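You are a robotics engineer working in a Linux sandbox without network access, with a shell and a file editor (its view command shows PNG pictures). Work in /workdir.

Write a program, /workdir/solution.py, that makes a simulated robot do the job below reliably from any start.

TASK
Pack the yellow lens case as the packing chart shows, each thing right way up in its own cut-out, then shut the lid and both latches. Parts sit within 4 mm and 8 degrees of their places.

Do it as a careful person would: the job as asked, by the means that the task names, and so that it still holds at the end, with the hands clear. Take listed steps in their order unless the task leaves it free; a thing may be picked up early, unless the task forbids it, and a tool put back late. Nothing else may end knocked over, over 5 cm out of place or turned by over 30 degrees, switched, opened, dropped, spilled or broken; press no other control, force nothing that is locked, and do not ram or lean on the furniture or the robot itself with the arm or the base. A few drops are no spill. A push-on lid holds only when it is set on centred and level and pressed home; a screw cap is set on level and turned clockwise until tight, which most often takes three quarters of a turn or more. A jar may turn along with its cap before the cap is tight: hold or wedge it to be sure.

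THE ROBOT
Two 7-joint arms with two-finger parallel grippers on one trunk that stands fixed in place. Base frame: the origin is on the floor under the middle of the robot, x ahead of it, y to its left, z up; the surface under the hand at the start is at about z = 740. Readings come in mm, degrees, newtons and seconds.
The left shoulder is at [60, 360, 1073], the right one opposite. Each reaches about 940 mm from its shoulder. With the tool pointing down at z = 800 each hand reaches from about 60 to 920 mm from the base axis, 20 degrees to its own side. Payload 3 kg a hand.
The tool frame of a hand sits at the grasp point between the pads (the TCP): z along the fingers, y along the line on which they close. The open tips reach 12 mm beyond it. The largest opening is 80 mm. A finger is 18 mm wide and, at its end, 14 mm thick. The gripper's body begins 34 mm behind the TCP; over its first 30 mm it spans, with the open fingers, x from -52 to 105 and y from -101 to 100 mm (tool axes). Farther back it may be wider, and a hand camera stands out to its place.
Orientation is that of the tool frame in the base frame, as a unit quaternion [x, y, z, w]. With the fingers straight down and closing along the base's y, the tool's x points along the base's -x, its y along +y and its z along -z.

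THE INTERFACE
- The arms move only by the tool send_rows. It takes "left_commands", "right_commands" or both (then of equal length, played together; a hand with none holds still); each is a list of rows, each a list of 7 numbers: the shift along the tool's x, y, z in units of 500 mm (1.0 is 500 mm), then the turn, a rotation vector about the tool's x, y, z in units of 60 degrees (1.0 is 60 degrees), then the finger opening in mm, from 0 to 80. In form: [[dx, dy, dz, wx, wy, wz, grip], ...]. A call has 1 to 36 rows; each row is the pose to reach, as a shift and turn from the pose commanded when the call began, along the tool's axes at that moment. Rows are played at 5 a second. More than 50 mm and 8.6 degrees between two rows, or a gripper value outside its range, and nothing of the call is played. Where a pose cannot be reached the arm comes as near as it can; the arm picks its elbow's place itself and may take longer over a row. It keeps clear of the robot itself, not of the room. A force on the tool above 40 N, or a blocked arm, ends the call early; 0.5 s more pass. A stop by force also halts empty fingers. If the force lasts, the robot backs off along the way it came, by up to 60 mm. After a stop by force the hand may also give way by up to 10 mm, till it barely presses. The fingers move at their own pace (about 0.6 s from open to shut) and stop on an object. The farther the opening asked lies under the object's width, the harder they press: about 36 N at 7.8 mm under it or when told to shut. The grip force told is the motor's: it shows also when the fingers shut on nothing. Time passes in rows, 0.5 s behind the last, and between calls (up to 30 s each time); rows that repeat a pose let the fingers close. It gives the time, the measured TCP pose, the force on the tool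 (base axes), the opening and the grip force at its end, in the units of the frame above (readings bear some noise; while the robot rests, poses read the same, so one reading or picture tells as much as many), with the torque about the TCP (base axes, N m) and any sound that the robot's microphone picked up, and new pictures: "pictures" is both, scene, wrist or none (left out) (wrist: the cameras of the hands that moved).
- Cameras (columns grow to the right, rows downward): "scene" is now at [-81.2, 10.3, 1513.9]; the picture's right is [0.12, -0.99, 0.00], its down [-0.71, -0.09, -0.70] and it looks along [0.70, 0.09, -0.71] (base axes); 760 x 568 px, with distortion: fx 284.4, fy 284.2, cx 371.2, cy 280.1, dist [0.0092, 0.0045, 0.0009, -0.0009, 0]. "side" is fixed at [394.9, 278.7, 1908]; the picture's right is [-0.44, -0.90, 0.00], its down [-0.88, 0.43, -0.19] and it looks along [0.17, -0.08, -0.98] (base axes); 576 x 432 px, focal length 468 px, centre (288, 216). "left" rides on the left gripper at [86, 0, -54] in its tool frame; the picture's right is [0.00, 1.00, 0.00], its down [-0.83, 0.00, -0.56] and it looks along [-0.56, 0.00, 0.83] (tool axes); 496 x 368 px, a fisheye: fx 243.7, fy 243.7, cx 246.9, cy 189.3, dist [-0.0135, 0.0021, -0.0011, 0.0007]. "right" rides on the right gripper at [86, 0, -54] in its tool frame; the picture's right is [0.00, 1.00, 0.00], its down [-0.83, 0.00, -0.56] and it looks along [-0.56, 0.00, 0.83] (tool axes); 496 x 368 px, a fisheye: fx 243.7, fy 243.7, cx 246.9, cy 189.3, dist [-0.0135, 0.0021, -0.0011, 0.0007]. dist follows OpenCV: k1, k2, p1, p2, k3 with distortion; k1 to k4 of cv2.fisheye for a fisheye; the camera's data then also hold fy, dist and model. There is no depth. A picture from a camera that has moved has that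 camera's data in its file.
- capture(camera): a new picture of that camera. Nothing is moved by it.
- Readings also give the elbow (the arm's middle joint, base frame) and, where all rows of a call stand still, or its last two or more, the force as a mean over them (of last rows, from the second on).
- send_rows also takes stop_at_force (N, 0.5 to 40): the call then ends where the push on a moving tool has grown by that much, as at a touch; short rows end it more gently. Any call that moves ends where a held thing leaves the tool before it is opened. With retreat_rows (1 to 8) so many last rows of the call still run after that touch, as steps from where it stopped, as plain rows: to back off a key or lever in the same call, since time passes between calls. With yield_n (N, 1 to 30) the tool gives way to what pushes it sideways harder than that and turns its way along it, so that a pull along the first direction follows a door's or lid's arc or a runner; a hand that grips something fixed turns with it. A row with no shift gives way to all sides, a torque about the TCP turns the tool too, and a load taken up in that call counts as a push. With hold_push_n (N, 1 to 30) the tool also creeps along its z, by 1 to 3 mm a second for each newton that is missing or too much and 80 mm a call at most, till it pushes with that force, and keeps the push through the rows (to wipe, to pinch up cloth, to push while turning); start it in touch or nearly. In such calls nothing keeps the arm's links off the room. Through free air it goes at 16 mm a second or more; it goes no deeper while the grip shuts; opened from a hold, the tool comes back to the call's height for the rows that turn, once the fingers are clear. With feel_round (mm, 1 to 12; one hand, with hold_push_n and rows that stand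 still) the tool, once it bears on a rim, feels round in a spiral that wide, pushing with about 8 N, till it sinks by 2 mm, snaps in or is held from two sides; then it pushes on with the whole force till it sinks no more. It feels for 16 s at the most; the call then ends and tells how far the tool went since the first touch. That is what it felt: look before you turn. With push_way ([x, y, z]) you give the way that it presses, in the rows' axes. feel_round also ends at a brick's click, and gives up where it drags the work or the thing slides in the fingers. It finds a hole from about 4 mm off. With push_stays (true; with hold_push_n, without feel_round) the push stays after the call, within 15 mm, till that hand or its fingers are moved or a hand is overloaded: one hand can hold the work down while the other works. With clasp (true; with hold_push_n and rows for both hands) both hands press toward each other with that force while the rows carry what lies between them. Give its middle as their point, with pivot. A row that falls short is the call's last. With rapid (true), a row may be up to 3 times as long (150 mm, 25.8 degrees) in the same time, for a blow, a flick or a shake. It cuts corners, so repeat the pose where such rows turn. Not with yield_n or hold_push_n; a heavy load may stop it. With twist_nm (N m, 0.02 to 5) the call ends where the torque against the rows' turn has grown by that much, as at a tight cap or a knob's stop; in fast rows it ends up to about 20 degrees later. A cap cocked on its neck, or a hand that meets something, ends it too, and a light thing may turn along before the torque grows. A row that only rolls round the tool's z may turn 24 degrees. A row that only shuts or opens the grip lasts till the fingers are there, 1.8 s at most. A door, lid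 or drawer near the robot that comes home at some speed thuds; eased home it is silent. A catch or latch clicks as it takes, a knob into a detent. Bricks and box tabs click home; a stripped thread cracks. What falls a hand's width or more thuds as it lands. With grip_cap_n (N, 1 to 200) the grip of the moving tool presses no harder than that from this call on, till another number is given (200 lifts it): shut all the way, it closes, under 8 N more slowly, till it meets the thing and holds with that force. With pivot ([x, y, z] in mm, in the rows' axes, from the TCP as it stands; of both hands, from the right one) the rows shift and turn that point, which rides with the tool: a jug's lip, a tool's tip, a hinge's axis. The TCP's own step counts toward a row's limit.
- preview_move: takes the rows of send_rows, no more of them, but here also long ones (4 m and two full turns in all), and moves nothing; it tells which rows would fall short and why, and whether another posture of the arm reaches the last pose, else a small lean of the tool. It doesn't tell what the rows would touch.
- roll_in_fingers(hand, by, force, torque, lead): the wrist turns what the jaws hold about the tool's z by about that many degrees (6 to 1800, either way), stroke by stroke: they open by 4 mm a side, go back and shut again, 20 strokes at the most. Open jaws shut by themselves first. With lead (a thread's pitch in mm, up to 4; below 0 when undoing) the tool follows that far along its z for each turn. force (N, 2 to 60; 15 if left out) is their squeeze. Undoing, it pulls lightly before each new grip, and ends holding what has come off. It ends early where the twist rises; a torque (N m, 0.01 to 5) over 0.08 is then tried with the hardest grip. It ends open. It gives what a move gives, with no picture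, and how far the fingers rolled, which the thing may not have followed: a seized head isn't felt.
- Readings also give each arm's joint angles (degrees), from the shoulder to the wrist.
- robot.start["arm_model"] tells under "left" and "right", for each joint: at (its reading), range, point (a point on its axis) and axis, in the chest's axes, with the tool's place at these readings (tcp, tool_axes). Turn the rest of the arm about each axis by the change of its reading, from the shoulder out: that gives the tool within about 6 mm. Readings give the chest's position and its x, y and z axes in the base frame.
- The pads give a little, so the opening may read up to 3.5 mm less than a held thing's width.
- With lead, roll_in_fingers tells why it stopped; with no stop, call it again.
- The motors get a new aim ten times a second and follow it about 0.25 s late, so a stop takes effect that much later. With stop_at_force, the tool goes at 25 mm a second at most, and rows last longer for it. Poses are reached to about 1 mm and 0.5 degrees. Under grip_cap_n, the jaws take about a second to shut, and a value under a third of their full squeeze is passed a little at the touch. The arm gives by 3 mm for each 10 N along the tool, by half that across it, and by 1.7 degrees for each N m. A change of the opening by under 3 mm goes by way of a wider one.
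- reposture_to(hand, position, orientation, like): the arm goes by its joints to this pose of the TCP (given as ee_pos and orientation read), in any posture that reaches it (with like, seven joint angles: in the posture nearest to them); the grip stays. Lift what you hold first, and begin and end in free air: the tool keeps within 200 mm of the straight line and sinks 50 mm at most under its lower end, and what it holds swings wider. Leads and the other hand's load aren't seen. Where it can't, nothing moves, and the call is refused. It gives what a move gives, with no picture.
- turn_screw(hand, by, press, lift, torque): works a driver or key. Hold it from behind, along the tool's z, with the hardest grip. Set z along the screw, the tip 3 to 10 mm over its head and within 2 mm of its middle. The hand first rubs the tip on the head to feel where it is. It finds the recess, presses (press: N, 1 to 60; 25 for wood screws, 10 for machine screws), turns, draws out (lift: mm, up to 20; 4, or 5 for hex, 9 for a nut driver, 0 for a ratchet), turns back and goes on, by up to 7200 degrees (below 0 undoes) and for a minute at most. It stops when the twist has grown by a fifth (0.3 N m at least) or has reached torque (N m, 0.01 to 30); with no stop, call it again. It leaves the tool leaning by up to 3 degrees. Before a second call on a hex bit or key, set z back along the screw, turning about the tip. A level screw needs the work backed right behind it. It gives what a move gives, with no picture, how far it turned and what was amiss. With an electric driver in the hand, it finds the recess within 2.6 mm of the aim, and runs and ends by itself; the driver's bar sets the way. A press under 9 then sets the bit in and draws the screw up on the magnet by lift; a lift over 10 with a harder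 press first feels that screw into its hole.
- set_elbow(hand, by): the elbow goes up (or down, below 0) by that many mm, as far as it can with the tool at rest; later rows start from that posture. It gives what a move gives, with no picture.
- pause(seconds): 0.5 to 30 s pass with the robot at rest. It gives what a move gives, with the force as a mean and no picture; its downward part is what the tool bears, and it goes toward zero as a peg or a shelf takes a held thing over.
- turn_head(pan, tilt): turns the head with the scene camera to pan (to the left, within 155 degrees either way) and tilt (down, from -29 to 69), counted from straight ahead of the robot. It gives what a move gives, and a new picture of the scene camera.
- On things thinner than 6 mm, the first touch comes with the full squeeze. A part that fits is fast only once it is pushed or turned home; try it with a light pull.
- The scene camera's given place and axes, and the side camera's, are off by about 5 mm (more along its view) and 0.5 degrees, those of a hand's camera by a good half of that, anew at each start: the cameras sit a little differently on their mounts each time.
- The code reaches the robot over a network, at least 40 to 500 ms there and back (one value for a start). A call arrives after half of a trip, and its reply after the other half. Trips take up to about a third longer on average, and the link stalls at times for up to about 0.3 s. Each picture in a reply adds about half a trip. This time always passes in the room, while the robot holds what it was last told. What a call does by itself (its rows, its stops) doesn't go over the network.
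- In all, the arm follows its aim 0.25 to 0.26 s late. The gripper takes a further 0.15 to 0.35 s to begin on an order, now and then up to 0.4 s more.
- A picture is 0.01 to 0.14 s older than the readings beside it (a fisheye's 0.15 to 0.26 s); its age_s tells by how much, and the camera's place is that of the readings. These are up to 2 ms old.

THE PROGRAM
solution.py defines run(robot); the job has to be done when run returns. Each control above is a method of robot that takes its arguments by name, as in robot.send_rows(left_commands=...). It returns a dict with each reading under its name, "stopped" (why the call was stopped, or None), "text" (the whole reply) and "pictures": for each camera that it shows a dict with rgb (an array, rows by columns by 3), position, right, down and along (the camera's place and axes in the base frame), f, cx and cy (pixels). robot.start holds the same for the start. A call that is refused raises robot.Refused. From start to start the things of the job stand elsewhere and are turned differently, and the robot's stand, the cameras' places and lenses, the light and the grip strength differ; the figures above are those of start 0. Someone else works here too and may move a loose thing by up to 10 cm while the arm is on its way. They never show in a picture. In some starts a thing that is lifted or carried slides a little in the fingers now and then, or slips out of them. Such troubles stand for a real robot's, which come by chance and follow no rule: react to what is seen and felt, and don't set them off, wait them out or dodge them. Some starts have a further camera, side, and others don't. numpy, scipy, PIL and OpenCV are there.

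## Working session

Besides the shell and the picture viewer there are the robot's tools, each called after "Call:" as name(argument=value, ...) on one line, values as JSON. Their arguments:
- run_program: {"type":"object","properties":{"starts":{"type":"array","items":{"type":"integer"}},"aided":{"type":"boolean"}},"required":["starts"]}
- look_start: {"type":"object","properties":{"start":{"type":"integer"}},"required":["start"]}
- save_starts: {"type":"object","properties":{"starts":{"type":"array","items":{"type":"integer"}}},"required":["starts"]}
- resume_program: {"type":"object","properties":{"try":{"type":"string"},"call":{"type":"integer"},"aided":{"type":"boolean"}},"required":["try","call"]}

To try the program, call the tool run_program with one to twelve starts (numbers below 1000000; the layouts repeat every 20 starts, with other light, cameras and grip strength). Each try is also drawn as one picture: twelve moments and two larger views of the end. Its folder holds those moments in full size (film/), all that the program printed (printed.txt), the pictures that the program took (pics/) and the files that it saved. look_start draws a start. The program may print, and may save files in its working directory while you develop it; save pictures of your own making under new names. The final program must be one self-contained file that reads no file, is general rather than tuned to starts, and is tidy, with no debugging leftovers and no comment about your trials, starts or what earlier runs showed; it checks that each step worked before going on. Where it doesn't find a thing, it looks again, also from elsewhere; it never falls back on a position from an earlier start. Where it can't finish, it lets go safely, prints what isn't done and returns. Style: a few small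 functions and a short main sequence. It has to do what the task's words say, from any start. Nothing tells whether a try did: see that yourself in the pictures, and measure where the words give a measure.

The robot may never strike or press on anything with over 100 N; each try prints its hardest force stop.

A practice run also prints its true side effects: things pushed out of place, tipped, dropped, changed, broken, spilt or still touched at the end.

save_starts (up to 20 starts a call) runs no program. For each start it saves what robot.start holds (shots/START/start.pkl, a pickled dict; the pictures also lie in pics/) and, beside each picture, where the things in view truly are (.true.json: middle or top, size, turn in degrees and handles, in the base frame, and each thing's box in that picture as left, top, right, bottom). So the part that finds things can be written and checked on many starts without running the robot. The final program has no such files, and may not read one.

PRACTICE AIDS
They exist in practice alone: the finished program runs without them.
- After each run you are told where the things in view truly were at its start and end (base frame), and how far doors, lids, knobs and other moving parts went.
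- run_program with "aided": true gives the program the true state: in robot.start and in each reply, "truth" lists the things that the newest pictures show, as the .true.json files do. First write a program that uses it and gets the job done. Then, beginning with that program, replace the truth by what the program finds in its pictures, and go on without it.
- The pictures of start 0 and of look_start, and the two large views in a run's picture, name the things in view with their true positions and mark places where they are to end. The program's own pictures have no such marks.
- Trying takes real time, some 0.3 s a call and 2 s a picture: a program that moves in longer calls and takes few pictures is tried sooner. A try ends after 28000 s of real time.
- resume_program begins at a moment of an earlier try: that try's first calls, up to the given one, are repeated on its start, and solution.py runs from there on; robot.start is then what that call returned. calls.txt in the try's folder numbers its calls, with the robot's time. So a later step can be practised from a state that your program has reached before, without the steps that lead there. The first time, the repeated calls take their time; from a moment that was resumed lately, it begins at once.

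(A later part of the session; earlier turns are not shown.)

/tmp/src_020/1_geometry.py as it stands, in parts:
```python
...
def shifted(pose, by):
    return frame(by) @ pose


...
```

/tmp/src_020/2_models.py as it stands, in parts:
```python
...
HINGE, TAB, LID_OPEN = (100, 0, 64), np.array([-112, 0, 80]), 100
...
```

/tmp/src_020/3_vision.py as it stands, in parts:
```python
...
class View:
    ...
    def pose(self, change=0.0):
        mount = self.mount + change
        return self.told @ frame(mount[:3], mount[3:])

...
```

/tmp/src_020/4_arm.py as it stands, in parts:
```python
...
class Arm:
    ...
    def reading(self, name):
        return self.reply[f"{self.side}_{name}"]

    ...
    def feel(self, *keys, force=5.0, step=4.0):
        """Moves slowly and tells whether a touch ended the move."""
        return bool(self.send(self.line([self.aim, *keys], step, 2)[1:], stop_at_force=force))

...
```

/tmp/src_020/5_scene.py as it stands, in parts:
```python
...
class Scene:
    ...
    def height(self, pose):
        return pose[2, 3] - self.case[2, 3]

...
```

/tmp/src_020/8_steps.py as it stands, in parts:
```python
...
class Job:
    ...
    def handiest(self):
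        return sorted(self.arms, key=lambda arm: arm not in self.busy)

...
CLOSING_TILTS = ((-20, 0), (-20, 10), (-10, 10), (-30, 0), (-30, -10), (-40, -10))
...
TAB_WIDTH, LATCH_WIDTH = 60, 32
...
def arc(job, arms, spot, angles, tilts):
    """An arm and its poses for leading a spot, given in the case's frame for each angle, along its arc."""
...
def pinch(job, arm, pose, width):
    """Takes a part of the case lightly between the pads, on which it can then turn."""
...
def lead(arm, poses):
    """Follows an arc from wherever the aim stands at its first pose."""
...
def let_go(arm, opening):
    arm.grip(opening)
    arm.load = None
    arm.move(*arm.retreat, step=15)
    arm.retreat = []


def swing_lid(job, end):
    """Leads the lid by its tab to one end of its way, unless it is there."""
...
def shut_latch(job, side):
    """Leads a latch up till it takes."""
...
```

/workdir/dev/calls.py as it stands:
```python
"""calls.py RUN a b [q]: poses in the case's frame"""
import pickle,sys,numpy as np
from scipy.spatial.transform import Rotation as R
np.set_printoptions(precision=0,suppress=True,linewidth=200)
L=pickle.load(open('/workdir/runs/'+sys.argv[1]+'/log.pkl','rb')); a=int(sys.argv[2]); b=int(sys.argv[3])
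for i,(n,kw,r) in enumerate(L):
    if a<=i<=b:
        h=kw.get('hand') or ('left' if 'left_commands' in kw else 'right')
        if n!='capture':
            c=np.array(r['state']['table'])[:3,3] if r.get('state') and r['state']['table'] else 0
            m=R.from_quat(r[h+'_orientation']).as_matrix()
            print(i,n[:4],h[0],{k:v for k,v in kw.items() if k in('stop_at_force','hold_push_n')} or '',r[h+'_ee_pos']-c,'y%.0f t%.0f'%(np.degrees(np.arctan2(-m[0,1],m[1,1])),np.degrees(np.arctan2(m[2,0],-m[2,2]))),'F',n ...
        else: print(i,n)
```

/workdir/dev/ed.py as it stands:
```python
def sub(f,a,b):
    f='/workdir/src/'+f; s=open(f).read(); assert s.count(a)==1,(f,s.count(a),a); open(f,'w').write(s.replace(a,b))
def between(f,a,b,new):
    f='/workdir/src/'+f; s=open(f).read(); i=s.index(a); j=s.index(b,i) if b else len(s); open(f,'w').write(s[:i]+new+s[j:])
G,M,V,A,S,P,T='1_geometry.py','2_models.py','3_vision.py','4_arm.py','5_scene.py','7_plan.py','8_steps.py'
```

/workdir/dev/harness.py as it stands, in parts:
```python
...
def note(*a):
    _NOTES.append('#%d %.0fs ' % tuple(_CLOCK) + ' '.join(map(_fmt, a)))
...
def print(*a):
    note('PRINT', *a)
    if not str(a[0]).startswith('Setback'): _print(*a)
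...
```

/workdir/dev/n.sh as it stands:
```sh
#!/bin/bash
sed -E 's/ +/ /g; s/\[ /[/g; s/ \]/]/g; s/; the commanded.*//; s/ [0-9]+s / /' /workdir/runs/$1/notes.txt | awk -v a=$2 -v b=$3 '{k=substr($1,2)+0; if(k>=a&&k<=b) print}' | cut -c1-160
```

Call:
run_program(starts=[95,96,97,98,99,100,101,102,103,104,105,106], aided=false)

```text
start 95: the program ran to its end; ended at 632 s after 346 calls; force stops 0; side effects: none; picture: runs/020_start95/film.png
truly, at the start (base frame, mm): wide lens middle [792.0, -199.0, 770.0], turned 85.0 degrees; portrait lens middle [667.0, 443.0, 778.0], turned -46.0 degrees; fisheye lens middle [501.0, 212.0, 765.0], turned 6.0 degrees; air blower middle [792.0, -375.0, 783.0], turned -94.0 degrees; flash unit middle [539.0, -304.0, 777.0], turned -98.0 degrees; orange battery middle [689.0, -232.0, 767.0], turned -27.0 degrees; orange battery middle [579.0, 140.0, 767.0], turned 52.0 degrees; filter wallet middle [775.0, 384.0, 769.0], turned 63.0 degrees; card holder middle [493.0, -236.0, 763.0], turned -7.0 degrees; lens brush middle [582.0, 289.0, 751.0], turned -27.0 degrees; lens case lid middle [763.0, -52.0, 898.0], turned to 100.0 degrees (shut 0.0, open 100.0); right lens case latch middle [481.0, -137.0, 776.0], turned to 70.0 degrees (shut 0.0, open 70.0); left lens case latch middle [481.0, 33.0, 776.0], turned to 70.0 degrees (shut 0.0, open 70.0); yellow lens case middle [607.0, -52.0, 772.0], turned -90.0 degrees; packing chart middle [945.0, 289.0, 873.0], turned -94.0 degrees
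truly, at the end (base frame, mm): portrait lens middle [656.0, -35.0, 794.0], turned -7.0 degrees; fisheye lens middle [657.0, -101.0, 801.0], turned 38.0 degrees; air blower middle [657.0, -158.0, 793.0], turned -89.0 degrees; flash unit middle [572.0, 40.0, 795.0], turned -90.0 degrees; orange battery middle [590.0, -59.0, 799.0], turned -90.0 degrees; orange battery middle [591.0, -18.0, 799.0], turned 90.0 degrees; filter wallet middle [598.0, -132.0, 797.0], turned -90.0 degrees; card holder middle [548.0, -137.0, 801.0], turned 90.0 degrees; lens brush middle [541.0, -45.0, 801.0], turned -91.0 degrees; right lens case latch middle [505.0, -137.0, 800.0], turned to 0.0 degrees (shut 0.0, open 70.0); left lens case latch middle [505.0, 33.0, 800.0], turned to 0.0 degrees (shut 0.0, open 70.0)
truly, parts that move: lens case lid turns from 0 (shut) to 100 (open) degrees: 100 at the start, -0 to 100 on the way, -0 at the end; right lens case latch turns from 0 (shut) to 70 (open) degrees: 70 at the start, 0 to 70 on the way, 0 at the end; left lens case latch turns from 0 (shut) to 70 (open) degrees: 70 at the start, 0 to 70 on the way, 0 at the end
The case is packed, and its lid and both latches are shut.

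start 96: the program ran to its end; ended at 705 s after 378 calls; force stops 0; side effects: none; picture: runs/020_start96/film.png
truly, at the start (base frame, mm): wide lens middle [616.0, -156.0, 770.0], turned -31.0 degrees; portrait lens middle [558.0, 492.0, 778.0], turned -2.0 degrees; fisheye lens middle [612.0, 406.0, 765.0], turned -176.0 degrees; air blower middle [517.0, -272.0, 783.0], turned -92.0 degrees; flash unit middle [357.0, -131.0, 777.0], turned 35.0 degrees; orange battery middle [499.0, -350.0, 767.0], turned -142.0 degrees; orange battery middle [535.0, 296.0, 767.0], turned 20.0 degrees; filter wallet middle [600.0, 326.0, 769.0], turned 112.0 degrees; card holder middle [399.0, -209.0, 763.0], turned -139.0 degrees; lens brush middle [384.0, 318.0, 751.0], turned -103.0 degrees; lens case lid middle [663.0, 48.0, 898.0], turned to 100.0 degrees (shut 0.0, open 100.0); left lens case latch middle [381.0, 133.0, 776.0], turned to 70.0 degrees (shut 0.0, open 70.0); right lens case latch middle [381.0, -37.0, 776.0], turned to 70.0 degrees (shut 0.0, open 70.0); yellow lens case middle [507.0, 48.0, 772.0], turned -90.0 degrees; packing chart middle [846.0, 341.0, 873.0], turned -91.0 degrees
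truly, at the end (base frame, mm): wide lens middle [558.0, 141.0, 800.0], turned -65.0 degrees; portrait lens middle [557.0, 65.0, 794.0], turned 14.0 degrees; fisheye lens middle [557.0, -1.0, 801.0], turned -152.0 degrees; air blower middle [556.0, -58.0, 793.0], turned -98.0 degrees; flash unit middle [471.0, 139.0, 795.0], turned 90.0 degrees; orange battery middle [492.0, 39.0, 799.0], turned -90.0 degrees; orange battery middle [491.0, 81.0, 799.0], turned 90.0 degrees; filter wallet middle [497.0, -32.0, 797.0], turned 90.0 degrees; card holder middle [448.0, -38.0, 801.0], turned -90.0 degrees; left lens case latch middle [405.0, 133.0, 800.0], turned to 0.0 degrees (shut 0.0, open 70.0); right lens case latch middle [404.0, -37.0, 800.0], turned to 0.0 degrees (shut 0.0, open 70.0)
truly, parts that move: lens case lid turns from 0 (shut) to 100 (open) degrees: 100 at the start, -0 to 100 on the way, -0 at the end; left lens case latch turns from 0 (shut) to 70 (open) degrees: 70 at the start, 0 to 70 on the way, 0 at the end; right lens case latch turns from 0 (shut) to 70 (open) degrees: 70 at the start, -0 to 70 on the way, 0 at the end
The case is packed, and its lid and both latches are shut.

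start 97: the program ran to its end; ended at 889 s after 447 calls; force stops 0; side effects: none; picture: runs/020_start97/film.png
truly, at the start (base frame, mm): wide lens middle [445.0, -134.0, 770.0], turned 120.0 degrees; portrait lens middle [452.0, 384.0, 778.0], turned -61.0 degrees; fisheye lens middle [425.0, 287.0, 765.0], turned -100.0 degrees; air blower middle [406.0, -267.0, 783.0], turned -85.0 degrees; flash unit middle [347.0, -154.0, 777.0], turned 73.0 degrees; orange battery middle [524.0, -367.0, 767.0], turned 124.0 degrees; orange battery middle [628.0, 300.0, 767.0], turned -27.0 degrees; filter wallet middle [621.0, 219.0, 769.0], turned 88.0 degrees; card holder middle [292.0, -9.0, 763.0], turned -67.0 degrees; lens brush middle [361.0, 527.0, 751.0], turned -164.0 degrees; lens case lid middle [613.0, 98.0, 898.0], turned to 100.0 degrees (shut 0.0, open 100.0); packing chart middle [813.0, 384.0, 873.0], turned -94.0 degrees; yellow lens case middle [457.0, 98.0, 772.0], turned -90.0 degrees; left lens case latch middle [331.0, 183.0, 776.0], turned to 70.0 degrees (shut 0.0, open 70.0); right lens case latch middle [331.0, 13.0, 776.0], turned to 70.0 degrees (shut 0.0, open 70.0)
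truly, at the end (base frame, mm): wide lens middle [506.0, 192.0, 800.0], turned 82.0 degrees; portrait lens middle [506.0, 116.0, 794.0], turned -38.0 degrees; fisheye lens middle [508.0, 49.0, 801.0], turned -45.0 degrees; air blower middle [507.0, -7.0, 793.0], turned -126.0 degrees; flash unit middle [420.0, 189.0, 795.0], turned 90.0 degrees; orange battery middle [441.0, 90.0, 799.0], turned 90.0 degrees; orange battery middle [440.0, 132.0, 799.0], turned 90.0 degrees; card holder middle [399.0, 11.0, 801.0], turned -90.0 degrees; lens brush middle [391.0, 103.0, 801.0], turned 90.0 degrees; right lens case latch middle [355.0, 13.0, 800.0], turned to 0.0 degrees (shut 0.0, open 70.0); left lens case latch middle [355.0, 183.0, 800.0], turned to 0.0 degrees (shut 0.0, open 70.0)
truly, parts that move: lens case lid turns from 0 (shut) to 100 (open) degrees: 100 at the start, -0 to 100 on the way, -0 at the end; left lens case latch turns from 0 (shut) to 70 (open) degrees: 70 at the start, 0 to 70 on the way, 0 at the end; right lens case latch turns from 0 (shut) to 70 (open) degrees: 70 at the start, -0 to 70 on the way, 0 at the end
The case is packed, and its lid and both latches are shut.

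start 98: the program ran to its end; ended at 873 s after 422 calls; force stops 0; side effects: none; picture: runs/020_start98/film.png
truly, at the start (base frame, mm): wide lens middle [758.0, -102.0, 770.0], turned 104.0 degrees; portrait lens middle [637.0, 490.0, 778.0], turned 109.0 degrees; fisheye lens middle [489.0, 364.0, 765.0], turned -145.0 degrees; air blower middle [621.0, -330.0, 783.0], turned -54.0 degrees; flash unit middle [678.0, -44.0, 777.0], turned -174.0 degrees; orange battery middle [417.0, -256.0, 767.0], turned 46.0 degrees; orange battery middle [507.0, 552.0, 767.0], turned 49.0 degrees; filter wallet middle [750.0, 314.0, 769.0], turned 141.0 degrees; card holder middle [461.0, -134.0, 763.0], turned 19.0 degrees; lens brush middle [496.0, 502.0, 751.0], turned 7.0 degrees; right lens case latch middle [431.0, 63.0, 776.0], turned to 70.0 degrees (shut 0.0, open 70.0); lens case lid middle [713.0, 148.0, 898.0], turned to 100.0 degrees (shut 0.0, open 100.0); yellow lens case middle [557.0, 148.0, 772.0], turned -90.0 degrees; left lens case latch middle [431.0, 233.0, 776.0], turned to 70.0 degrees (shut 0.0, open 70.0)
truly, at the end (base frame, mm): wide lens middle [607.0, 241.0, 800.0], turned 101.0 degrees; portrait lens middle [606.0, 166.0, 794.0], turned 117.0 degrees; fisheye lens middle [606.0, 99.0, 801.0], turned -120.0 degrees; air blower middle [605.0, 42.0, 793.0], turned -50.0 degrees; flash unit middle [521.0, 240.0, 795.0], turned -91.0 degrees; orange battery middle [541.0, 140.0, 799.0], turned 89.0 degrees; filter wallet middle [545.0, 69.0, 797.0], turned 89.0 degrees; card holder middle [497.0, 63.0, 801.0], turned 89.0 degrees; lens brush middle [491.0, 155.0, 801.0], turned -90.0 degrees; left lens case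 latch middle [455.0, 235.0, 800.0], turned to 0.0 degrees (shut 0.0, open 70.0); right lens case latch middle [453.0, 65.0, 800.0], turned to 0.0 degrees (shut 0.0, open 70.0)
truly, parts that move: right lens case latch turns from 0 (shut) to 70 (open) degrees: 70 at the start, 0 to 70 on the way, 0 at the end; lens case lid turns from 0 (shut) to 100 (open) degrees: 100 at the start, -0 to 100 on the way, -0 at the end; left lens case latch turns from 0 (shut) to 70 (open) degrees: 70 at the start, 0 to 70 on the way, 0 at the end
The case is packed, and its lid and both latches are shut.

start 99: the program ran to its end; ended at 819 s after 437 calls; force stops 0; side effects: none; picture: runs/020_start99/film.png
truly, at the start (base frame, mm): wide lens middle [630.0, -196.0, 770.0], turned -140.0 degrees; portrait lens middle [720.0, 540.0, 778.0], turned 18.0 degrees; fisheye lens middle [619.0, 270.0, 765.0], turned 23.0 degrees; air blower middle [686.0, -427.0, 783.0], turned -17.0 degrees; flash unit middle [462.0, 49.0, 777.0], turned 106.0 degrees; orange battery middle [552.0, -193.0, 767.0], turned -9.0 degrees; orange battery middle [435.0, 263.0, 767.0], turned -91.0 degrees; filter wallet middle [541.0, 487.0, 769.0], turned -65.0 degrees; card holder middle [774.0, -96.0, 763.0], turned 52.0 degrees; lens brush middle [772.0, 149.0, 751.0], turned -30.0 degrees; left lens case latch middle [481.0, 133.0, 776.0], turned to 70.0 degrees (shut 0.0, open 70.0); lens case lid middle [763.0, 48.0, 898.0], turned to 100.0 degrees (shut 0.0, open 100.0); yellow lens case middle [607.0, 48.0, 772.0], turned -90.0 degrees; right lens case latch middle [481.0, -37.0, 776.0], turned to 70.0 degrees (shut 0.0, open 70.0); packing chart middle [959.0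, 335.0, 873.0], turned -87.0 degrees
truly, at the end (base frame, mm): wide lens middle [656.0, 141.0, 800.0], turned -156.0 degrees; portrait lens middle [656.0, 64.0, 794.0], turned 56.0 degrees; fisheye lens middle [656.0, -1.0, 801.0], turned 43.0 degrees; air blower middle [656.0, -58.0, 793.0], turned 0.0 degrees; flash unit middle [569.0, 139.0, 795.0], turned 90.0 degrees; orange battery middle [590.0, 81.0, 799.0], turned -90.0 degrees; orange battery middle [591.0, 39.0, 799.0], turned -90.0 degrees; card holder middle [548.0, -39.0, 801.0], turned 90.0 degrees; right lens case latch middle [504.0, -38.0, 800.0], turned to 0.0 degrees (shut 0.0, open 70.0); left lens case latch middle [504.0, 132.0, 800.0], turned to 0.0 degrees (shut 0.0, open 70.0)
truly, parts that move: left lens case latch turns from 0 (shut) to 70 (open) degrees: 70 at the start, 0 to 70 on the way, 0 at the end; lens case lid turns from 0 (shut) to 100 (open) degrees: 100 at the start, -0 to 100 on the way, -0 at the end; right lens case latch turns from 0 (shut) to 70 (open) degrees: 70 at the start, -0 to 70 on the way, 0 at the end
The case is packed, and its lid and both latches are shut.

start 100: the program ran to its end; ended at 679 s after 344 calls; force stops 0; side effects: none; picture: runs/020_start100/film.png
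truly, at the start (base frame, mm): wide lens middle [764.0, -128.0, 770.0], turned 77.0 degrees; portrait lens middle [822.0, 296.0, 778.0], turned -19.0 degrees; fisheye lens middle [716.0, 316.0, 765.0], turned 21.0 degrees; air blower middle [718.0, -215.0, 783.0], turned 171.0 degrees; flash unit middle [530.0, -131.0, 777.0], turned -6.0 degrees; orange battery middle [618.0, -97.0, 767.0], turned 17.0 degrees; orange battery middle [539.0, 421.0, 767.0], turned -142.0 degrees; filter wallet middle [838.0, 462.0, 769.0], turned -143.0 degrees; card holder middle [728.0, -325.0, 763.0], turned -157.0 degrees; lens brush middle [726.0, 520.0, 751.0], turned -56.0 degrees; left lens case latch middle [531.0, 183.0, 776.0], turned to 70.0 degrees (shut 0.0, open 70.0); right lens case latch middle [531.0, 13.0, 776.0], turned to 70.0 degrees (shut 0.0, open 70.0); yellow lens case middle [657.0, 98.0, 772.0], turned -90.0 degrees; lens case lid middle [813.0, 98.0, 898.0], turned to 100.0 degrees (shut 0.0, open 100.0)
truly, at the end (base frame, mm): wide lens middle [708.0, 192.0, 800.0], turned 59.0 degrees; portrait lens middle [708.0, 115.0, 794.0], turned 15.0 degrees; fisheye lens middle [707.0, 50.0, 801.0], turned 33.0 degrees; air blower middle [707.0, -7.0, 793.0], turned 163.0 degrees; flash unit middle [623.0, 189.0, 795.0], turned 90.0 degrees; orange battery middle [642.0, 91.0, 799.0], turned -90.0 degrees; orange battery middle [641.0, 132.0, 799.0], turned -90.0 degrees; filter wallet middle [647.0, 18.0, 797.0], turned 90.0 degrees; card holder middle [600.0, 12.0, 801.0], turned -91.0 degrees; lens brush middle [592.0, 105.0, 801.0], turned -91.0 degrees
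truly, parts that move: left lens case latch turns from 0 (shut) to 70 (open) degrees: 70 at the start, 0 to 70 on the way, 0 at the end; right lens case latch turns from 0 (shut) to 70 (open) degrees: 70 at the start, 0.1 to 70 on the way, 0.1 at the end; lens case lid turns from 0 (shut) to 100 (open) degrees: 100 at the start, -0 to 100 on the way, -0 at the end
The case is packed, and its lid and both latches are shut.

start 101: the program ran to its end; ended at 559 s after 324 calls; force stops 0; side effects: none; picture: runs/020_start101/film.png
truly, at the start (base frame, mm): wide lens middle [592.0, -267.0, 770.0], turned -110.0 degrees; portrait lens middle [718.0, 237.0, 778.0], turned 50.0 degrees; fisheye lens middle [501.0, 174.0, 765.0], turned 68.0 degrees; air blower middle [552.0, -370.0, 783.0], turned -106.0 degrees; flash unit middle [724.0, -277.0, 777.0], turned 63.0 degrees; orange battery middle [426.0, -220.0, 767.0], turned -12.0 degrees; orange battery middle [577.0, 196.0, 767.0], turned -2.0 degrees; filter wallet middle [433.0, 238.0, 769.0], turned -173.0 degrees; card holder middle [469.0, -347.0, 763.0], turned 75.0 degrees; lens brush middle [398.0, 87.0, 751.0], turned -38.0 degrees; lens case lid middle [713.0, -52.0, 898.0], turned to 100.0 degrees (shut 0.0, open 100.0); left lens case latch middle [431.0, 33.0, 776.0], turned to 70.0 degrees (shut 0.0, open 70.0); yellow lens case middle [557.0, -52.0, 772.0], turned -90.0 degrees; right lens case latch middle [431.0, -137.0, 776.0], turned to 70.0 degrees (shut 0.0, open 70.0); packing chart middle [917.0, 259.0, 873.0], turned -86.0 degrees
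truly, at the end (base frame, mm): wide lens middle [607.0, 43.0, 800.0], turned -126.0 degrees; portrait lens middle [607.0, -34.0, 794.0], turned 80.0 degrees; fisheye lens middle [606.0, -101.0, 801.0], turned 99.0 degrees; air blower middle [605.0, -157.0, 793.0], turned -104.0 degrees; flash unit middle [523.0, 40.0, 795.0], turned 89.0 degrees; orange battery middle [541.0, -59.0, 799.0], turned -90.0 degrees; orange battery middle [542.0, -18.0, 799.0], turned 89.0 degrees; filter wallet middle [547.0, -130.0, 797.0], turned 89.0 degrees; lens brush middle [491.0, -44.0, 801.0], turned -90.0 degrees; left lens case latch middle [455.0, 35.0, 800.0], turned to 0.0 degrees (shut 0.0, open 70.0); right lens case latch middle [454.0, -135.0, 800.0], turned to 0.0 degrees (shut 0.0, open 70.0)
truly, parts that move: lens case lid turns from 0 (shut) to 100 (open) degrees: 100 at the start, -0 to 100 on the way, -0 at the end; left lens case latch turns from 0 (shut) to 70 (open) degrees: 70 at the start, 0 to 70 on the way, 0 at the end; right lens case latch turns from 0 (shut) to 70 (open) degrees: 70 at the start, 0 to 70 on the way, 0 at the end
The case is packed, and its lid and both latches are shut.

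start 102: the program ran to its end; ended at 689 s after 366 calls; force stops 0; side effects: none; picture: runs/020_start102/film.png
truly, at the start (base frame, mm): wide lens middle [748.0, -164.0, 770.0], turned 132.0 degrees; portrait lens middle [558.0, 338.0, 778.0], turned -106.0 degrees; fisheye lens middle [446.0, 218.0, 765.0], turned -3.0 degrees; air blower middle [430.0, -546.0, 783.0], turned 173.0 degrees; flash unit middle [358.0, -191.0, 777.0], turned -12.0 degrees; orange battery middle [519.0, -503.0, 767.0], turned -137.0 degrees; orange battery middle [354.0, 130.0, 767.0], turned -102.0 degrees; filter wallet middle [489.0, 417.0, 769.0], turned 5.0 degrees; card holder middle [453.0, -264.0, 763.0], turned -20.0 degrees; lens brush middle [455.0, 333.0, 751.0], turned 173.0 degrees; packing chart middle [814.0, 220.0, 873.0], turned -93.0 degrees; lens case lid middle [663.0, -52.0, 898.0], turned to 100.0 degrees (shut 0.0, open 100.0); right lens case latch middle [381.0, -137.0, 776.0], turned to 70.0 degrees (shut 0.0, open 70.0); yellow lens case middle [507.0, -52.0, 772.0], turned -90.0 degrees; left lens case latch middle [381.0, 33.0, 776.0], turned to 70.0 degrees (shut 0.0, open 70.0)
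truly, at the end (base frame, mm): wide lens middle [556.0, 41.0, 800.0], turned -35.0 degrees; portrait lens middle [556.0, -34.0, 794.0], turned -70.0 degrees; fisheye lens middle [558.0, -101.0, 801.0], turned 27.0 degrees; air blower middle [558.0, -158.0, 793.0], turned -146.0 degrees; flash unit middle [470.0, 39.0, 795.0], turned 91.0 degrees; orange battery middle [490.0, -61.0, 799.0], turned -89.0 degrees; orange battery middle [490.0, -19.0, 799.0], turned -90.0 degrees; filter wallet middle [498.0, -133.0, 797.0], turned -90.0 degrees; card holder middle [450.0, -139.0, 801.0], turned 90.0 degrees; lens brush middle [441.0, -47.0, 801.0], turned 90.0 degrees; right lens case latch middle [405.0, -138.0, 800.0], turned to 0.1 degrees (shut 0.0, open 70.0); left lens case latch middle [404.0, 32.0, 800.0], turned to 0.0 degrees (shut 0.0, open 70.0)
truly, parts that move: lens case lid turns from 0 (shut) to 100 (open) degrees: 100 at the start, -0 to 100 on the way, -0 at the end; right lens case latch turns from 0 (shut) to 70 (open) degrees: 70 at the start, 0.1 to 70 on the way, 0.1 at the end; left lens case latch turns from 0 (shut) to 70 (open) degrees: 70 at the start, 0 to 70 on the way, 0 at the end
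The case is packed, and its lid and both latches are shut.

start 103: the program ran to its end; ended at 765 s after 379 calls; force stops 1, the hardest at 40 N; side effects: none; picture: runs/020_start103/film.png
truly, at the start (base frame, mm): wide lens middle [682.0, -26.0, 770.0], turned -138.0 degrees; portrait lens middle [606.0, 591.0, 778.0], turned 76.0 degrees; fisheye lens middle [522.0, 311.0, 765.0], turned -9.0 degrees; air blower middle [725.0, -146.0, 783.0], turned -49.0 degrees; flash unit middle [571.0, -155.0, 777.0], turned 149.0 degrees; orange battery middle [619.0, -305.0, 767.0], turned -52.0 degrees; orange battery middle [456.0, 298.0, 767.0], turned 54.0 degrees; filter wallet middle [663.0, 360.0, 769.0], turned 134.0 degrees; card holder middle [398.0, -198.0, 763.0], turned 102.0 degrees; lens brush middle [353.0, 439.0, 751.0], turned -114.0 degrees; lens case lid middle [663.0, 98.0, 898.0], turned to 100.0 degrees (shut 0.0, open 100.0); left lens case latch middle [381.0, 183.0, 776.0], turned to 70.0 degrees (shut 0.0, open 70.0); yellow lens case middle [507.0, 98.0, 772.0], turned -90.0 degrees; right lens case latch middle [381.0, 13.0, 776.0], turned to 70.0 degrees (shut 0.0, open 70.0); packing chart middle [833.0, 420.0, 873.0], turned -89.0 degrees
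truly, at the end (base frame, mm): wide lens middle [556.0, 191.0, 800.0], turned -89.0 degrees; portrait lens middle [557.0, 115.0, 794.0], turned 25.0 degrees; fisheye lens middle [558.0, 50.0, 801.0], turned -3.0 degrees; air blower middle [559.0, -8.0, 793.0], turned -60.0 degrees; flash unit middle [470.0, 188.0, 795.0], turned -89.0 degrees; orange battery middle [492.0, 88.0, 799.0], turned -90.0 degrees; orange battery middle [491.0, 131.0, 799.0], turned 91.0 degrees; filter wallet middle [499.0, 16.0, 797.0], turned 91.0 degrees; card holder middle [451.0, 10.0, 801.0], turned 90.0 degrees; lens brush middle [442.0, 102.0, 801.0], turned 91.0 degrees; right lens case latch middle [406.0, 11.0, 800.0], turned to 0.0 degrees (shut 0.0, open 70.0); left lens case latch middle [404.0, 181.0, 800.0], turned to 0.0 degrees (shut 0.0, open 70.0)
truly, parts that move: lens case lid turns from 0 (shut) to 100 (open) degrees: 100 at the start, -0 to 100 on the way, -0 at the end; left lens case latch turns from 0 (shut) to 70 (open) degrees: 70 at the start, 0 to 70 on the way, 0 at the end; right lens case latch turns from 0 (shut) to 70 (open) degrees: 70 at the start, -0 to 70 on the way, 0 at the end
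The case is packed, and its lid and both latches are shut.

start 104: the program ran to its end; ended at 1069 s after 556 calls; force stops 0; side effects: none; picture: runs/020_start104/film.png
truly, at the start (base frame, mm): wide lens middle [562.0, -255.0, 770.0], turned -73.0 degrees; portrait lens middle [646.0, 423.0, 778.0], turned -75.0 degrees; fisheye lens middle [429.0, 208.0, 765.0], turned 38.0 degrees; air blower middle [792.0, -311.0, 783.0], turned -37.0 degrees; flash unit middle [414.0, -525.0, 777.0], turned 62.0 degrees; orange battery middle [335.0, -287.0, 767.0], turned -180.0 degrees; orange battery middle [604.0, 195.0, 767.0], turned 6.0 degrees; filter wallet middle [654.0, 307.0, 769.0], turned 173.0 degrees; card holder middle [424.0, -287.0, 763.0], turned -16.0 degrees; lens brush middle [515.0, 262.0, 751.0], turned -61.0 degrees; left lens case latch middle [381.0, 33.0, 776.0], turned to 70.0 degrees (shut 0.0, open 70.0); lens case lid middle [663.0, -52.0, 898.0], turned to 100.0 degrees (shut 0.0, open 100.0); yellow lens case middle [507.0, -52.0, 772.0], turned -90.0 degrees; right lens case latch middle [381.0, -137.0, 776.0], turned to 70.0 degrees (shut 0.0, open 70.0)
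truly, at the end (base frame, mm): wide lens middle [556.0, 42.0, 800.0], turned -98.0 degrees; portrait lens middle [556.0, -33.0, 794.0], turned -49.0 degrees; fisheye lens middle [556.0, -100.0, 801.0], turned 17.0 degrees; air blower middle [555.0, -157.0, 793.0], turned -100.0 degrees; flash unit middle [471.0, 40.0, 795.0], turned 90.0 degrees; orange battery middle [490.0, -60.0, 799.0], turned 90.0 degrees; orange battery middle [490.0, -18.0, 799.0], turned 90.0 degrees; filter wallet middle [495.0, -132.0, 797.0], turned 90.0 degrees; card holder middle [448.0, -137.0, 801.0], turned 89.0 degrees; lens brush middle [440.0, -45.0, 801.0], turned -90.0 degrees; left lens case latch middle [404.0, 34.0, 800.0], turned to 0.0 degrees (shut 0.0, open 70.0); right lens case latch middle [403.0, -136.0, 800.0], turned to 0.0 degrees (shut 0.0, open 70.0)
truly, parts that move: left lens case latch turns from 0 (shut) to 70 (open) degrees: 70 at the start, 0 to 70 on the way, 0 at the end; lens case lid turns from 0 (shut) to 100 (open) degrees: 100 at the start, -0 to 100 on the way, -0 at the end; right lens case latch turns from 0 (shut) to 70 (open) degrees: 70 at the start, 0 to 70 on the way, 0 at the end
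The case is packed, and its lid and both latches are shut.

start 105: the program ran to its end; ended at 877 s after 428 calls; force stops 0; side effects: none; picture: runs/020_start105/film.png
truly, at the start (base frame, mm): wide lens middle [788.0, -37.0, 770.0], turned 156.0 degrees; portrait lens middle [688.0, 506.0, 778.0], turned -141.0 degrees; fisheye lens middle [520.0, 372.0, 765.0], turned -40.0 degrees; air blower middle [700.0, -303.0, 783.0], turned 36.0 degrees; flash unit middle [487.0, -191.0, 777.0], turned 30.0 degrees; orange battery middle [406.0, -284.0, 767.0], turned -33.0 degrees; orange battery middle [730.0, 242.0, 767.0], turned 116.0 degrees; filter wallet middle [496.0, 523.0, 769.0], turned 134.0 degrees; card holder middle [639.0, -181.0, 763.0], turned -176.0 degrees; lens brush middle [418.0, 355.0, 751.0], turned 75.0 degrees; lens case lid middle [713.0, 98.0, 898.0], turned to 100.0 degrees (shut 0.0, open 100.0); left lens case latch middle [431.0, 183.0, 776.0], turned to 70.0 degrees (shut 0.0, open 70.0); right lens case latch middle [431.0, 13.0, 776.0], turned to 70.0 degrees (shut 0.0, open 70.0); yellow lens case middle [557.0, 98.0, 772.0], turned -90.0 degrees; packing chart middle [868.0, 463.0, 873.0], turned -91.0 degrees
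truly, at the end (base frame, mm): wide lens middle [606.0, 193.0, 800.0], turned 30.0 degrees; portrait lens middle [607.0, 115.0, 794.0], turned -124.0 degrees; fisheye lens middle [607.0, 49.0, 801.0], turned -41.0 degrees; air blower middle [607.0, -7.0, 793.0], turned 54.0 degrees; flash unit middle [520.0, 190.0, 795.0], turned 90.0 degrees; orange battery middle [541.0, 132.0, 799.0], turned 90.0 degrees; filter wallet middle [547.0, 18.0, 797.0], turned 90.0 degrees; card holder middle [501.0, 11.0, 801.0], turned -90.0 degrees; lens brush middle [491.0, 103.0, 801.0], turned -89.0 degrees; right lens case latch middle [455.0, 13.0, 800.0], turned to 0.0 degrees (shut 0.0, open 70.0); left lens case latch middle [455.0, 183.0, 800.0], turned to 0.0 degrees (shut 0.0, open 70.0)
truly, parts that move: lens case lid turns from 0 (shut) to 100 (open) degrees: 100 at the start, -0 to 100 on the way, -0 at the end; left lens case latch turns from 0 (shut) to 70 (open) degrees: 70 at the start, 0 to 70 on the way, 0 at the end; right lens case latch turns from 0 (shut) to 70 (open) degrees: 70 at the start, 0 to 70 on the way, 0 at the end
The case is packed, and its lid and both latches are shut.

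start 106: the program ran to its end; ended at 624 s after 323 calls; force stops 0; side effects: none; picture: runs/020_start106/film.png
truly, at the start (base frame, mm): wide lens middle [642.0, -220.0, 770.0], turned -17.0 degrees; portrait lens middle [574.0, 366.0, 778.0], turned -156.0 degrees; fisheye lens middle [431.0, 239.0, 765.0], turned 82.0 degrees; air blower middle [619.0, -355.0, 783.0], turned 177.0 degrees; flash unit middle [509.0, -234.0, 777.0], turned 20.0 degrees; orange battery middle [686.0, -435.0, 767.0], turned -97.0 degrees; orange battery middle [738.0, 465.0, 767.0], turned 119.0 degrees; filter wallet middle [617.0, 291.0, 769.0], turned 136.0 degrees; card holder middle [497.0, -315.0, 763.0], turned 53.0 degrees; lens brush middle [531.0, 262.0, 751.0], turned -56.0 degrees; lens case lid middle [713.0, 48.0, 898.0], turned to 100.0 degrees (shut 0.0, open 100.0); packing chart middle [889.0, 311.0, 873.0], turned -91.0 degrees; left lens case latch middle [431.0, 133.0, 776.0], turned to 70.0 degrees (shut 0.0, open 70.0); yellow lens case middle [557.0, 48.0, 772.0], turned -90.0 degrees; right lens case latch middle [431.0, -37.0, 776.0], turned to 70.0 degrees (shut 0.0, open 70.0)
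truly, at the end (base frame, mm): wide lens middle [607.0, 140.0, 800.0], turned -32.0 degrees; portrait lens middle [607.0, 64.0, 794.0], turned -128.0 degrees; fisheye lens middle [606.0, -2.0, 801.0], turned -99.0 degrees; air blower middle [607.0, -59.0, 793.0], turned -173.0 degrees; flash unit middle [521.0, 139.0, 795.0], turned 90.0 degrees; orange battery middle [542.0, 39.0, 799.0], turned -90.0 degrees; orange battery middle [542.0, 81.0, 799.0], turned 90.0 degrees; filter wallet middle [547.0, -33.0, 797.0], turned 89.0 degrees; card holder middle [498.0, -39.0, 801.0], turned 90.0 degrees; lens brush middle [491.0, 53.0, 801.0], turned -90.0 degrees; right lens case latch middle [454.0, -37.0, 800.0], turned to 0.0 degrees (shut 0.0, open 70.0); left lens case latch middle [455.0, 133.0, 800.0], turned to 0.0 degrees (shut 0.0, open 70.0)
truly, parts that move: lens case lid turns from 0 (shut) to 100 (open) degrees: 100 at the start, -0 to 100 on the way, -0 at the end; left lens case latch turns from 0 (shut) to 70 (open) degrees: 70 at the start, 0 to 70 on the way, 0 at the end; right lens case latch turns from 0 (shut) to 70 (open) degrees: 70 at the start, -0 to 70 on the way, 0 at the end
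The case is packed, and its lid and both latches are shut.
```

```bash
cd /workdir; ls runs/020_start95; for s in 95 96 97 98 99 100 101 102 103 104 105 106; do echo "== $s $(tail -1 runs/020_start$s/notes.txt)"; grep -E "STOP|PRINT|REFUSED|heard" runs/020_start$s/notes.txt | grep -v "is packed" | grep -v -i click | cut -c1-150; done
```

```text
calls.txt
film
film.png
log.pkl
notes.txt
pics
printed.txt
solution.py
== 95 #346 632s cpu 53.96
== 96 #378 705s cpu 66.56
#125 252s STOP stopped in row 7 (right hand): the held thing left the tool; the commanded pose is now the measured one
#125 252s PRINT Setback: the right arm stopped: stopped in row 7 (right hand): the held thing left the tool; the commanded pose is now the measured on
#344 643s heard: thud
== 97 #447 889s cpu 74.44
#51 122s STOP stopped in row 7 (right hand): the held thing left the tool; the commanded pose is now the measured one
#51 122s PRINT Setback: the right arm stopped: stopped in row 7 (right hand): the held thing left the tool; the commanded pose is now the measured one
#411 819s heard: thud
== 98 #422 873s cpu 72.43
#310 633s heard: thud
#311 634s STOP stopped (left hand): the held thing left the tool; the commanded pose is now the measured one
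#311 634s PRINT Setback: the left arm stopped: stopped (left hand): the held thing left the tool; the commanded pose is now the measured one.
== 99 #437 819s cpu 64.51
== 100 #344 678s cpu 52.18
== 101 #324 559s cpu 54.27
#139 249s PRINT Setback: things have moved near the lens brush.
== 102 #366 689s cpu 107.34
#95 181s PRINT Setback: the portrait lens is not where it was.
== 103 #379 765s cpu 65.09
#342 691s heard: thud
#342 691s STOP stopped in row 18 (right hand): the force on the tool passed its limit at 40 N (the readings are from after the stop); the commanded po
#342 691s PRINT Setback: the right arm stopped: stopped in row 18 (right hand): the force on the tool passed its limit at 40 N (the readings are from 
== 104 #556 1069s cpu 125.85
#78 161s STOP stopped in row 7 (left hand): the held thing left the tool; the commanded pose is now the measured one
#78 161s PRINT Setback: the left arm stopped: stopped in row 7 (left hand): the held thing left the tool; the commanded pose is now the measured one.
#116 239s STOP stopped in row 7 (left hand): the held thing left the tool; the commanded pose is now the measured one
#116 239s PRINT Setback: the left arm stopped: stopped in row 7 (left hand): the held thing left the tool; the commanded pose is now the measured one.
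#156 326s heard: thud
#157 327s STOP stopped (left hand): the held thing left the tool; the commanded pose is now the measured one
#157 327s PRINT Setback: the left arm stopped: stopped (left hand): the held thing left the tool; the commanded pose is now the measured one.
#267 533s STOP stopped in row 7 (left hand): the held thing left the tool; the commanded pose is now the measured one
#267 533s PRINT Setback: the left arm stopped: stopped in row 7 (left hand): the held thing left the tool; the commanded pose is now the measured one.
#516 992s heard: thud
== 105 #428 877s cpu 114.51
#98 203s PRINT Setback: the portrait lens is not where it was.
#393 809s heard: thud
== 106 #323 624s cpu 57.38
#289 559s heard: thud
```

View /workdir/runs/020_start95/film.png

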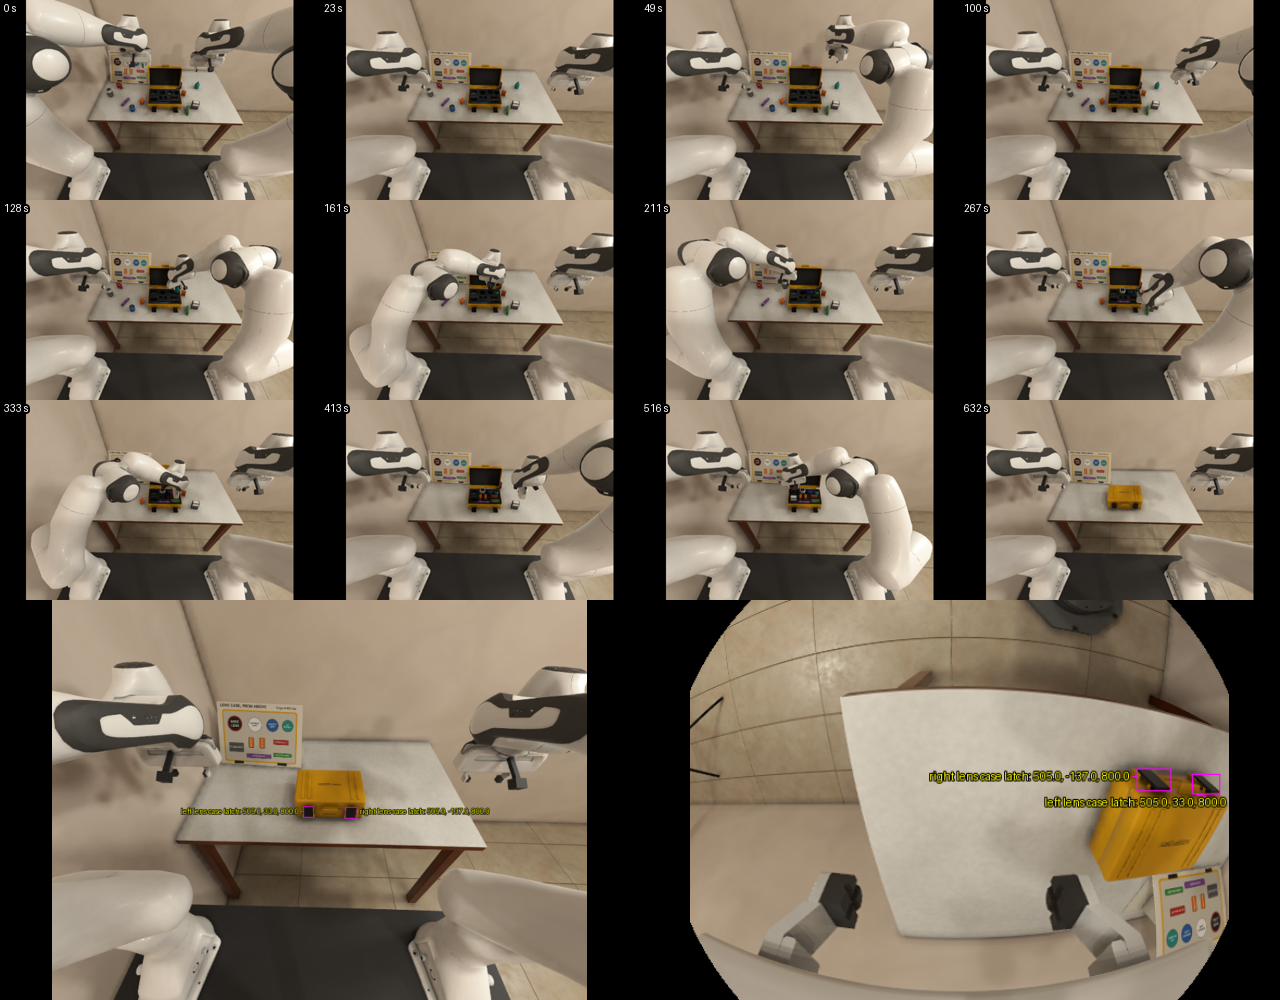

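```bash
cd /workdir; for r in "103 336 350" "106 284 293" "95 306 316"; do set -- $r; python3 dev/calls.py 020_start$1 $2 $3 | cut -c1-170; bash dev/n.sh 020_start$1 $2 $3 | grep -E "lead|heard|STOP|case"; done; grep -h " lead " runs/020_start*/notes.txt | awk '{print}' | sed -E 's/ +/ /g' | grep -E " (5|6)[0-9]\.[0-9]+$" | cut -c1-100
```

```text
336 repo r  [ -0.   1. 308.] y0 t-20 F [ 1. -0.  0.] w62 
337 repo r  [139.   0. 308.] y0 t-20 F [ 0. -0. -0.] w62 
338 send r  [139.   0. 308.] y0 t-20 F [-0.  0.  1.] w80 
339 send r {'stop_at_force': 5.0} [152.   1. 271.] y0 t-20 F [-1.  0.  0.] w80 
340 send r  [152.   1. 271.] y0 t-20 F [ 0. -1. -1.] w60 
341 send r  [-79.  -0. 177.] y0 t-7 F [ 3.  2. -3.] w60 
342 send r  [-110.   -1.   87.] y0 t-1 F [-0. -1.  1.] w60 stopped in row 18 (right hand): the forc
343 send r  [-109.   -1.   87.] y0 t-1 F [ 0. -1.  0.] w72 
344 send r  [-110.   -1.  127.] y0 t-1 F [ 0. -0.  0.] w72 
345 repo r  [-40. -20. 200.] y0 t10 F [ 0. -1.  0.] w72 
346 capture
347 repo r  [-40. -26. 194.] y66 t19 F [-1. -0.  0.] w72 
348 repo r  [-40. -30. 190.] y110 t25 F [-0.  0. -1.] w72 
349 capture
350 repo r  [-44. -19. 193.] y50 t14 F [-0. -0. -0.] w72 
#342 heard: thud
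#342 STOP stopped in row 18 (right hand): the force on the tool passed its limit at 40 N (the readings are from after the stop)
#342 lead stopped in row 18 (right hand): the force on the tool passed its limit at 40 N (the readings are from after the stop)
284 repo r  [138.  -1. 308.] y-0 t-20 F [ 0. -0.  0.] w80 
285 send r  [139.  -1. 308.] y-0 t-20 F [ 0. -1. -1.] w80 
286 send r {'stop_at_force': 5.0} [152.  -2. 270.] y-0 t-20 F [-0.  0.  0.] w80 
287 send r  [152.  -0. 270.] y-0 t-20 F [2. 5. 0.] w60 
288 send r  [-78.  -0. 177.] y-0 t-7 F [ 7.  5. -4.] w60 
289 send r  [-110.   -0.   88.] y-0 t-0 F [ 2. -1. 16.] w60 
290 send r  [-110.   -0.   88.] y-0 t-0 F [ 0. -1.  0.] w80 
291 send r  [-112.   -1.  120.] y-0 t0 F [ 0. -1.  0.] w80 
292 repo r  [-131.   -0.  200.] y-0 t-0 F [ 0. -0.  0.] w80 
293 capture
#289 heard: thud
#289 lead None [2.3, -1.2, 16.5] 60.00
#293 case 0.76 [1.3 1.2 -0.] [-0. -0. -0.1]
306 repo r  [  0.  -2. 308.] y-0 t-20 F [-0.  1.  0.] w62 
307 repo r  [139.  -1. 307.] y-0 t-20 F [ 0.  0. -1.] w62 
308 send r  [139.  -1. 307.] y-0 t-20 F [-0.  0.  1.] w80 
309 send r {'stop_at_force': 5.0} [153.  -2. 270.] y-0 t-20 F [-0. -0.  1.] w80 
310 send r  [152.  -0. 270.] y-0 t-20 F [1. 4. 0.] w60 
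311 send r  [-79.  -0. 178.] y-0 t-7 F [ 4.  3. -2.] w60 
312 send r  [-110.   -0.   88.] y-0 t-1 F [ 3. -2. 13.] w60 
313 send r  [-110.   -0.   88.] y-0 t-1 F [ 1. -0.  0.] w80 
314 send r  [-112.   -1.  120.] y-0 t-0 F [0. 0. 0.] w80 
315 repo r  [-130.   -1.  200.] y-0 t0 F [ 0. -0. -0.] w80 
316 capture
#312 lead None [2.6, -1.6, 13.3] 59.90
#316 case 0.82 [0.4 1.3 -0.] [-0. 0. -0.1]
#309 611s lead None [3.2, 4.0, 12.0] 60.10
#290 498s lead None [4.6, -2.5, 16.4] 60.10
#332 629s lead None [3.2, 0.0, 10.7] 59.70
#256 521s lead None [2.2, 1.4, -2.4] 59.90
#280 572s lead None [0.8, 0.6, -0.2] 59.90
#342 691s lead stopped in row 18 (right hand): the force on the tool passed its limit at 40 N (the r
#516 992s lead None [2.8, 6.8, 14.9] 59.90
#307 639s lead None [4.4, 3.5, -3.4] 60.00
#331 692s lead None [1.3, 2.9, 2.1] 60.00
#393 809s lead None [1.4, 3.3, 13.3] 60.00
#289 559s lead None [2.3, -1.2, 16.5] 60.00
#312 571s lead None [2.6, -1.6, 13.3] 59.90
#344 643s lead None [2.5, -2.8, 10.3] 59.80
#324 652s lead None [-2.2, 2.0, 0.5] 60.00
#349 704s lead None [-3.9, -1.4, 0.2] 59.60
#411 819s lead None [2.2, 9.5, 13.7] 59.90
#262 540s lead None [0.1, 1.8, -0.1] 60.00
#286 589s lead None [-1.1, 3.9, 1.4] 60.10
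#387 804s lead None [3.3, 2.9, 15.5] 60.10
#243 464s lead None [6.5, 4.9, -3.0] 60.10
#272 522s lead None [-0.5, 2.6, 2.8] 60.10
#317 604s lead None [3.7, -0.8, -3.0] 59.80
#342 652s lead None [1.6, 0.1, 2.6] 60.10
#402 758s lead None [1.4, -1.4, 11.4] 60.30
```

```bash
cd /workdir; grep -h " lead " runs/020_start*/notes.txt | sed -E 's/ +/ /g' | grep -E " 3[0-9]\.[0-9]+$" | cut -d' ' -f4- | tr '\n' ';'; echo; grep -h "latches " runs/020_start*/notes.txt | grep -v PRINT | sed -E 's/ +/ /g' | cut -d' ' -f4- | tr '\n' ';'; echo; python3 - <<'E'
exec(open('/workdir/dev/ed.py').read())
between(T,'def swing_lid(','def shut_latch(','''def swing_lid(job, end):
    """Leads the lid by its tab to one end of its way, unless it is there. It is eased down onto the rim."""
    if job.scene.lid != end:
        arm, poses = arc(job, job.handiest(), tab_at, range(LID_OPEN, -1, -2), CLOSING_TILTS)
        pinch(job, arm, poses[-1 if end else 0], TAB_WIDTH)
        lead(arm, poses[::-1] if end else poses[:-4])
        if not end:
            arm.feel(shifted(arm.aim, (poses[-1] - poses[-5])[:3, 3]), force=5, step=1.5)
            note("eased", job.scene.height(arm.pose()), arm.reading("ft_force"), bool(arm.reply["stopped"]))
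        job.scene.lid = end
        let_go(arm, 80)


''')
E
grep -n "arm is None" -B3 -A3 src/8_steps.py
```

```text
None [0.1, -1.0, -2.1] 36.10;None [1.4, -1.3, -2.6] 36.10;None [-3.5, -0.6, -6.7] 36.00;None [-4.8, 0.8, -6.5] 36.00;None [-3.5, 2.5, -5.3] 35.80;None [-5.0, -1.2, -5.0] 35.80;None [0.7, 5.6, -3.0] 36.00;None [-2.2, 1.2, -7.3] 35.90;None [-1.5, 4.5, 0.8] 35.80;None [-1.3, -3.8, -4.5] 35.80;None [0.4, 1.4, -4.8] 35.80;None [1.0, -1.8, -6.1] 35.90;None [-0.2, -3.9, -6.0] 36.20;None [-2.8, -3.5, -7.3] 36.00;None [0.6, 4.1, -4.3] 35.80;None [1.4, -5.9, -3.9] 36.20;None [0.6, 0.0, -4.8] 36.20;None [-3.3, -0.8, -5.8] 36.00;None [-0.9, -2.1, -4.3] 35.80;None [-6.2, -2.2, -5.2] 36.00;None [-2.3, -6.5, -3.4] 35.90;None [-0.6, -2.4, -6.3] 36.20;None [1.2, 3.5, -1.0] 36.20;None [-2.7, -0.1, -6.5] 36.10;
[0. 0.] [0.1 0.1];[0.7 0. ] [0.2 0.1];[0.7 0.7] [0.2 0.2];[0. 0.] [0.1 0.1];[0.7 0. ] [0.1 0.1];[0.7 0.7] [0.2 0.2];[0. 0.] [0.1 0.1];[0.7 0. ] [0.2 0.1];[0.7 0.7] [0.2 0.1];[0.1 0.1] [0.3 0.3];[0.7 0. ] [0.2 0.1];[0.7 0.7] [0.2 0.2];[0. 0.] [0.1 0.1];[0.7 0. ] [0.2 0.1];[0.7 0.7] [0.2 0.2];[0. 0.] [0.1 0.1];[0.7 0. ] [0.2 0.1];[0.7 0.7] [0.2 0.2];[0. 0.] [0.1 0.1];[0.7 0. ] [0.2 0.1];[0.7 0.7] [0.2 0.2];[0. 0.] [0.1 0.1];[0.7 0. ] [0.2 0.1];[0.7 0.7] [0.2 0.2];[0. 0.] [0.1 0.1];[0.7 0. ] [0.2 0.1];[0.7 0.7] [0.2 0.2];[0. 0.] [0.1 0.1];[0.7 0. ] [0.2 0.1];[0.7 0.7] [0.2 0.1];[0. 0.] [0.1 0.1];[0.7 0. ] [0.2 0.1];[0.7 0.7] [0.2 0.2];[0. 0.] [0.1 0.1];[0.7 0. ] [0.2 0.1];[0.7 0.7] [0.1 0.1];
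444-
445-def pinch(job, arm, pose, width):
446-    """Takes a part of the case lightly between the pads, on which it can then turn."""
447:    if arm is None:
448-        raise Trouble("the case is out of reach")
449-    job.travel(arm, pose @ frame(-40 * Z))
450-    arm.grip(min(80, width + 24))
```

```bash
cd /workdir; python3 - <<'E'
import pickle,glob
W=[]
for r in sorted(glob.glob('/workdir/runs/02*'))+sorted(glob.glob('/workdir/runs/016*')):
    L=pickle.load(open(r+'/log.pkl','rb'))
    for n,kw,rep in L:
        if kw.get('grip_cap_n')==15:
            s='left' if 'left_commands' in kw else 'right'; W.append(rep[s+'_grip_width'])
print(sorted(W))
E
```

```text
[35.6, 35.6, 35.8, 35.8, 35.8, 35.8, 35.8, 35.8, 35.8, 35.8, 35.9, 35.9, 36.0, 36.0, 36.0, 36.0, 36.0, 36.0, 36.0, 36.0, 36.0, 36.0, 36.0, 36.0, 36.0, 36.0, 36.1, 36.1, 36.1, 36.1, 36.1, 36.1, 36.1, 36.2, 36.2, 36.2, 36.2, 36.2, 36.2, 36.2, 36.2, 36.2, 36.2, 36.3, 59.7, 59.8, 59.8, 59.8, 59.8, 59.8, 59.8, 59.9, 59.9, 59.9, 59.9, 60.0, 60.0, 60.0, 60.0, 60.0, 60.0, 60.0, 60.0, 60.1, 60.1, 60.1, 60.1, 60.1, 60.1, 60.1, 60.1, 60.1, 60.1, 60.2, 60.2, 60.3]
```

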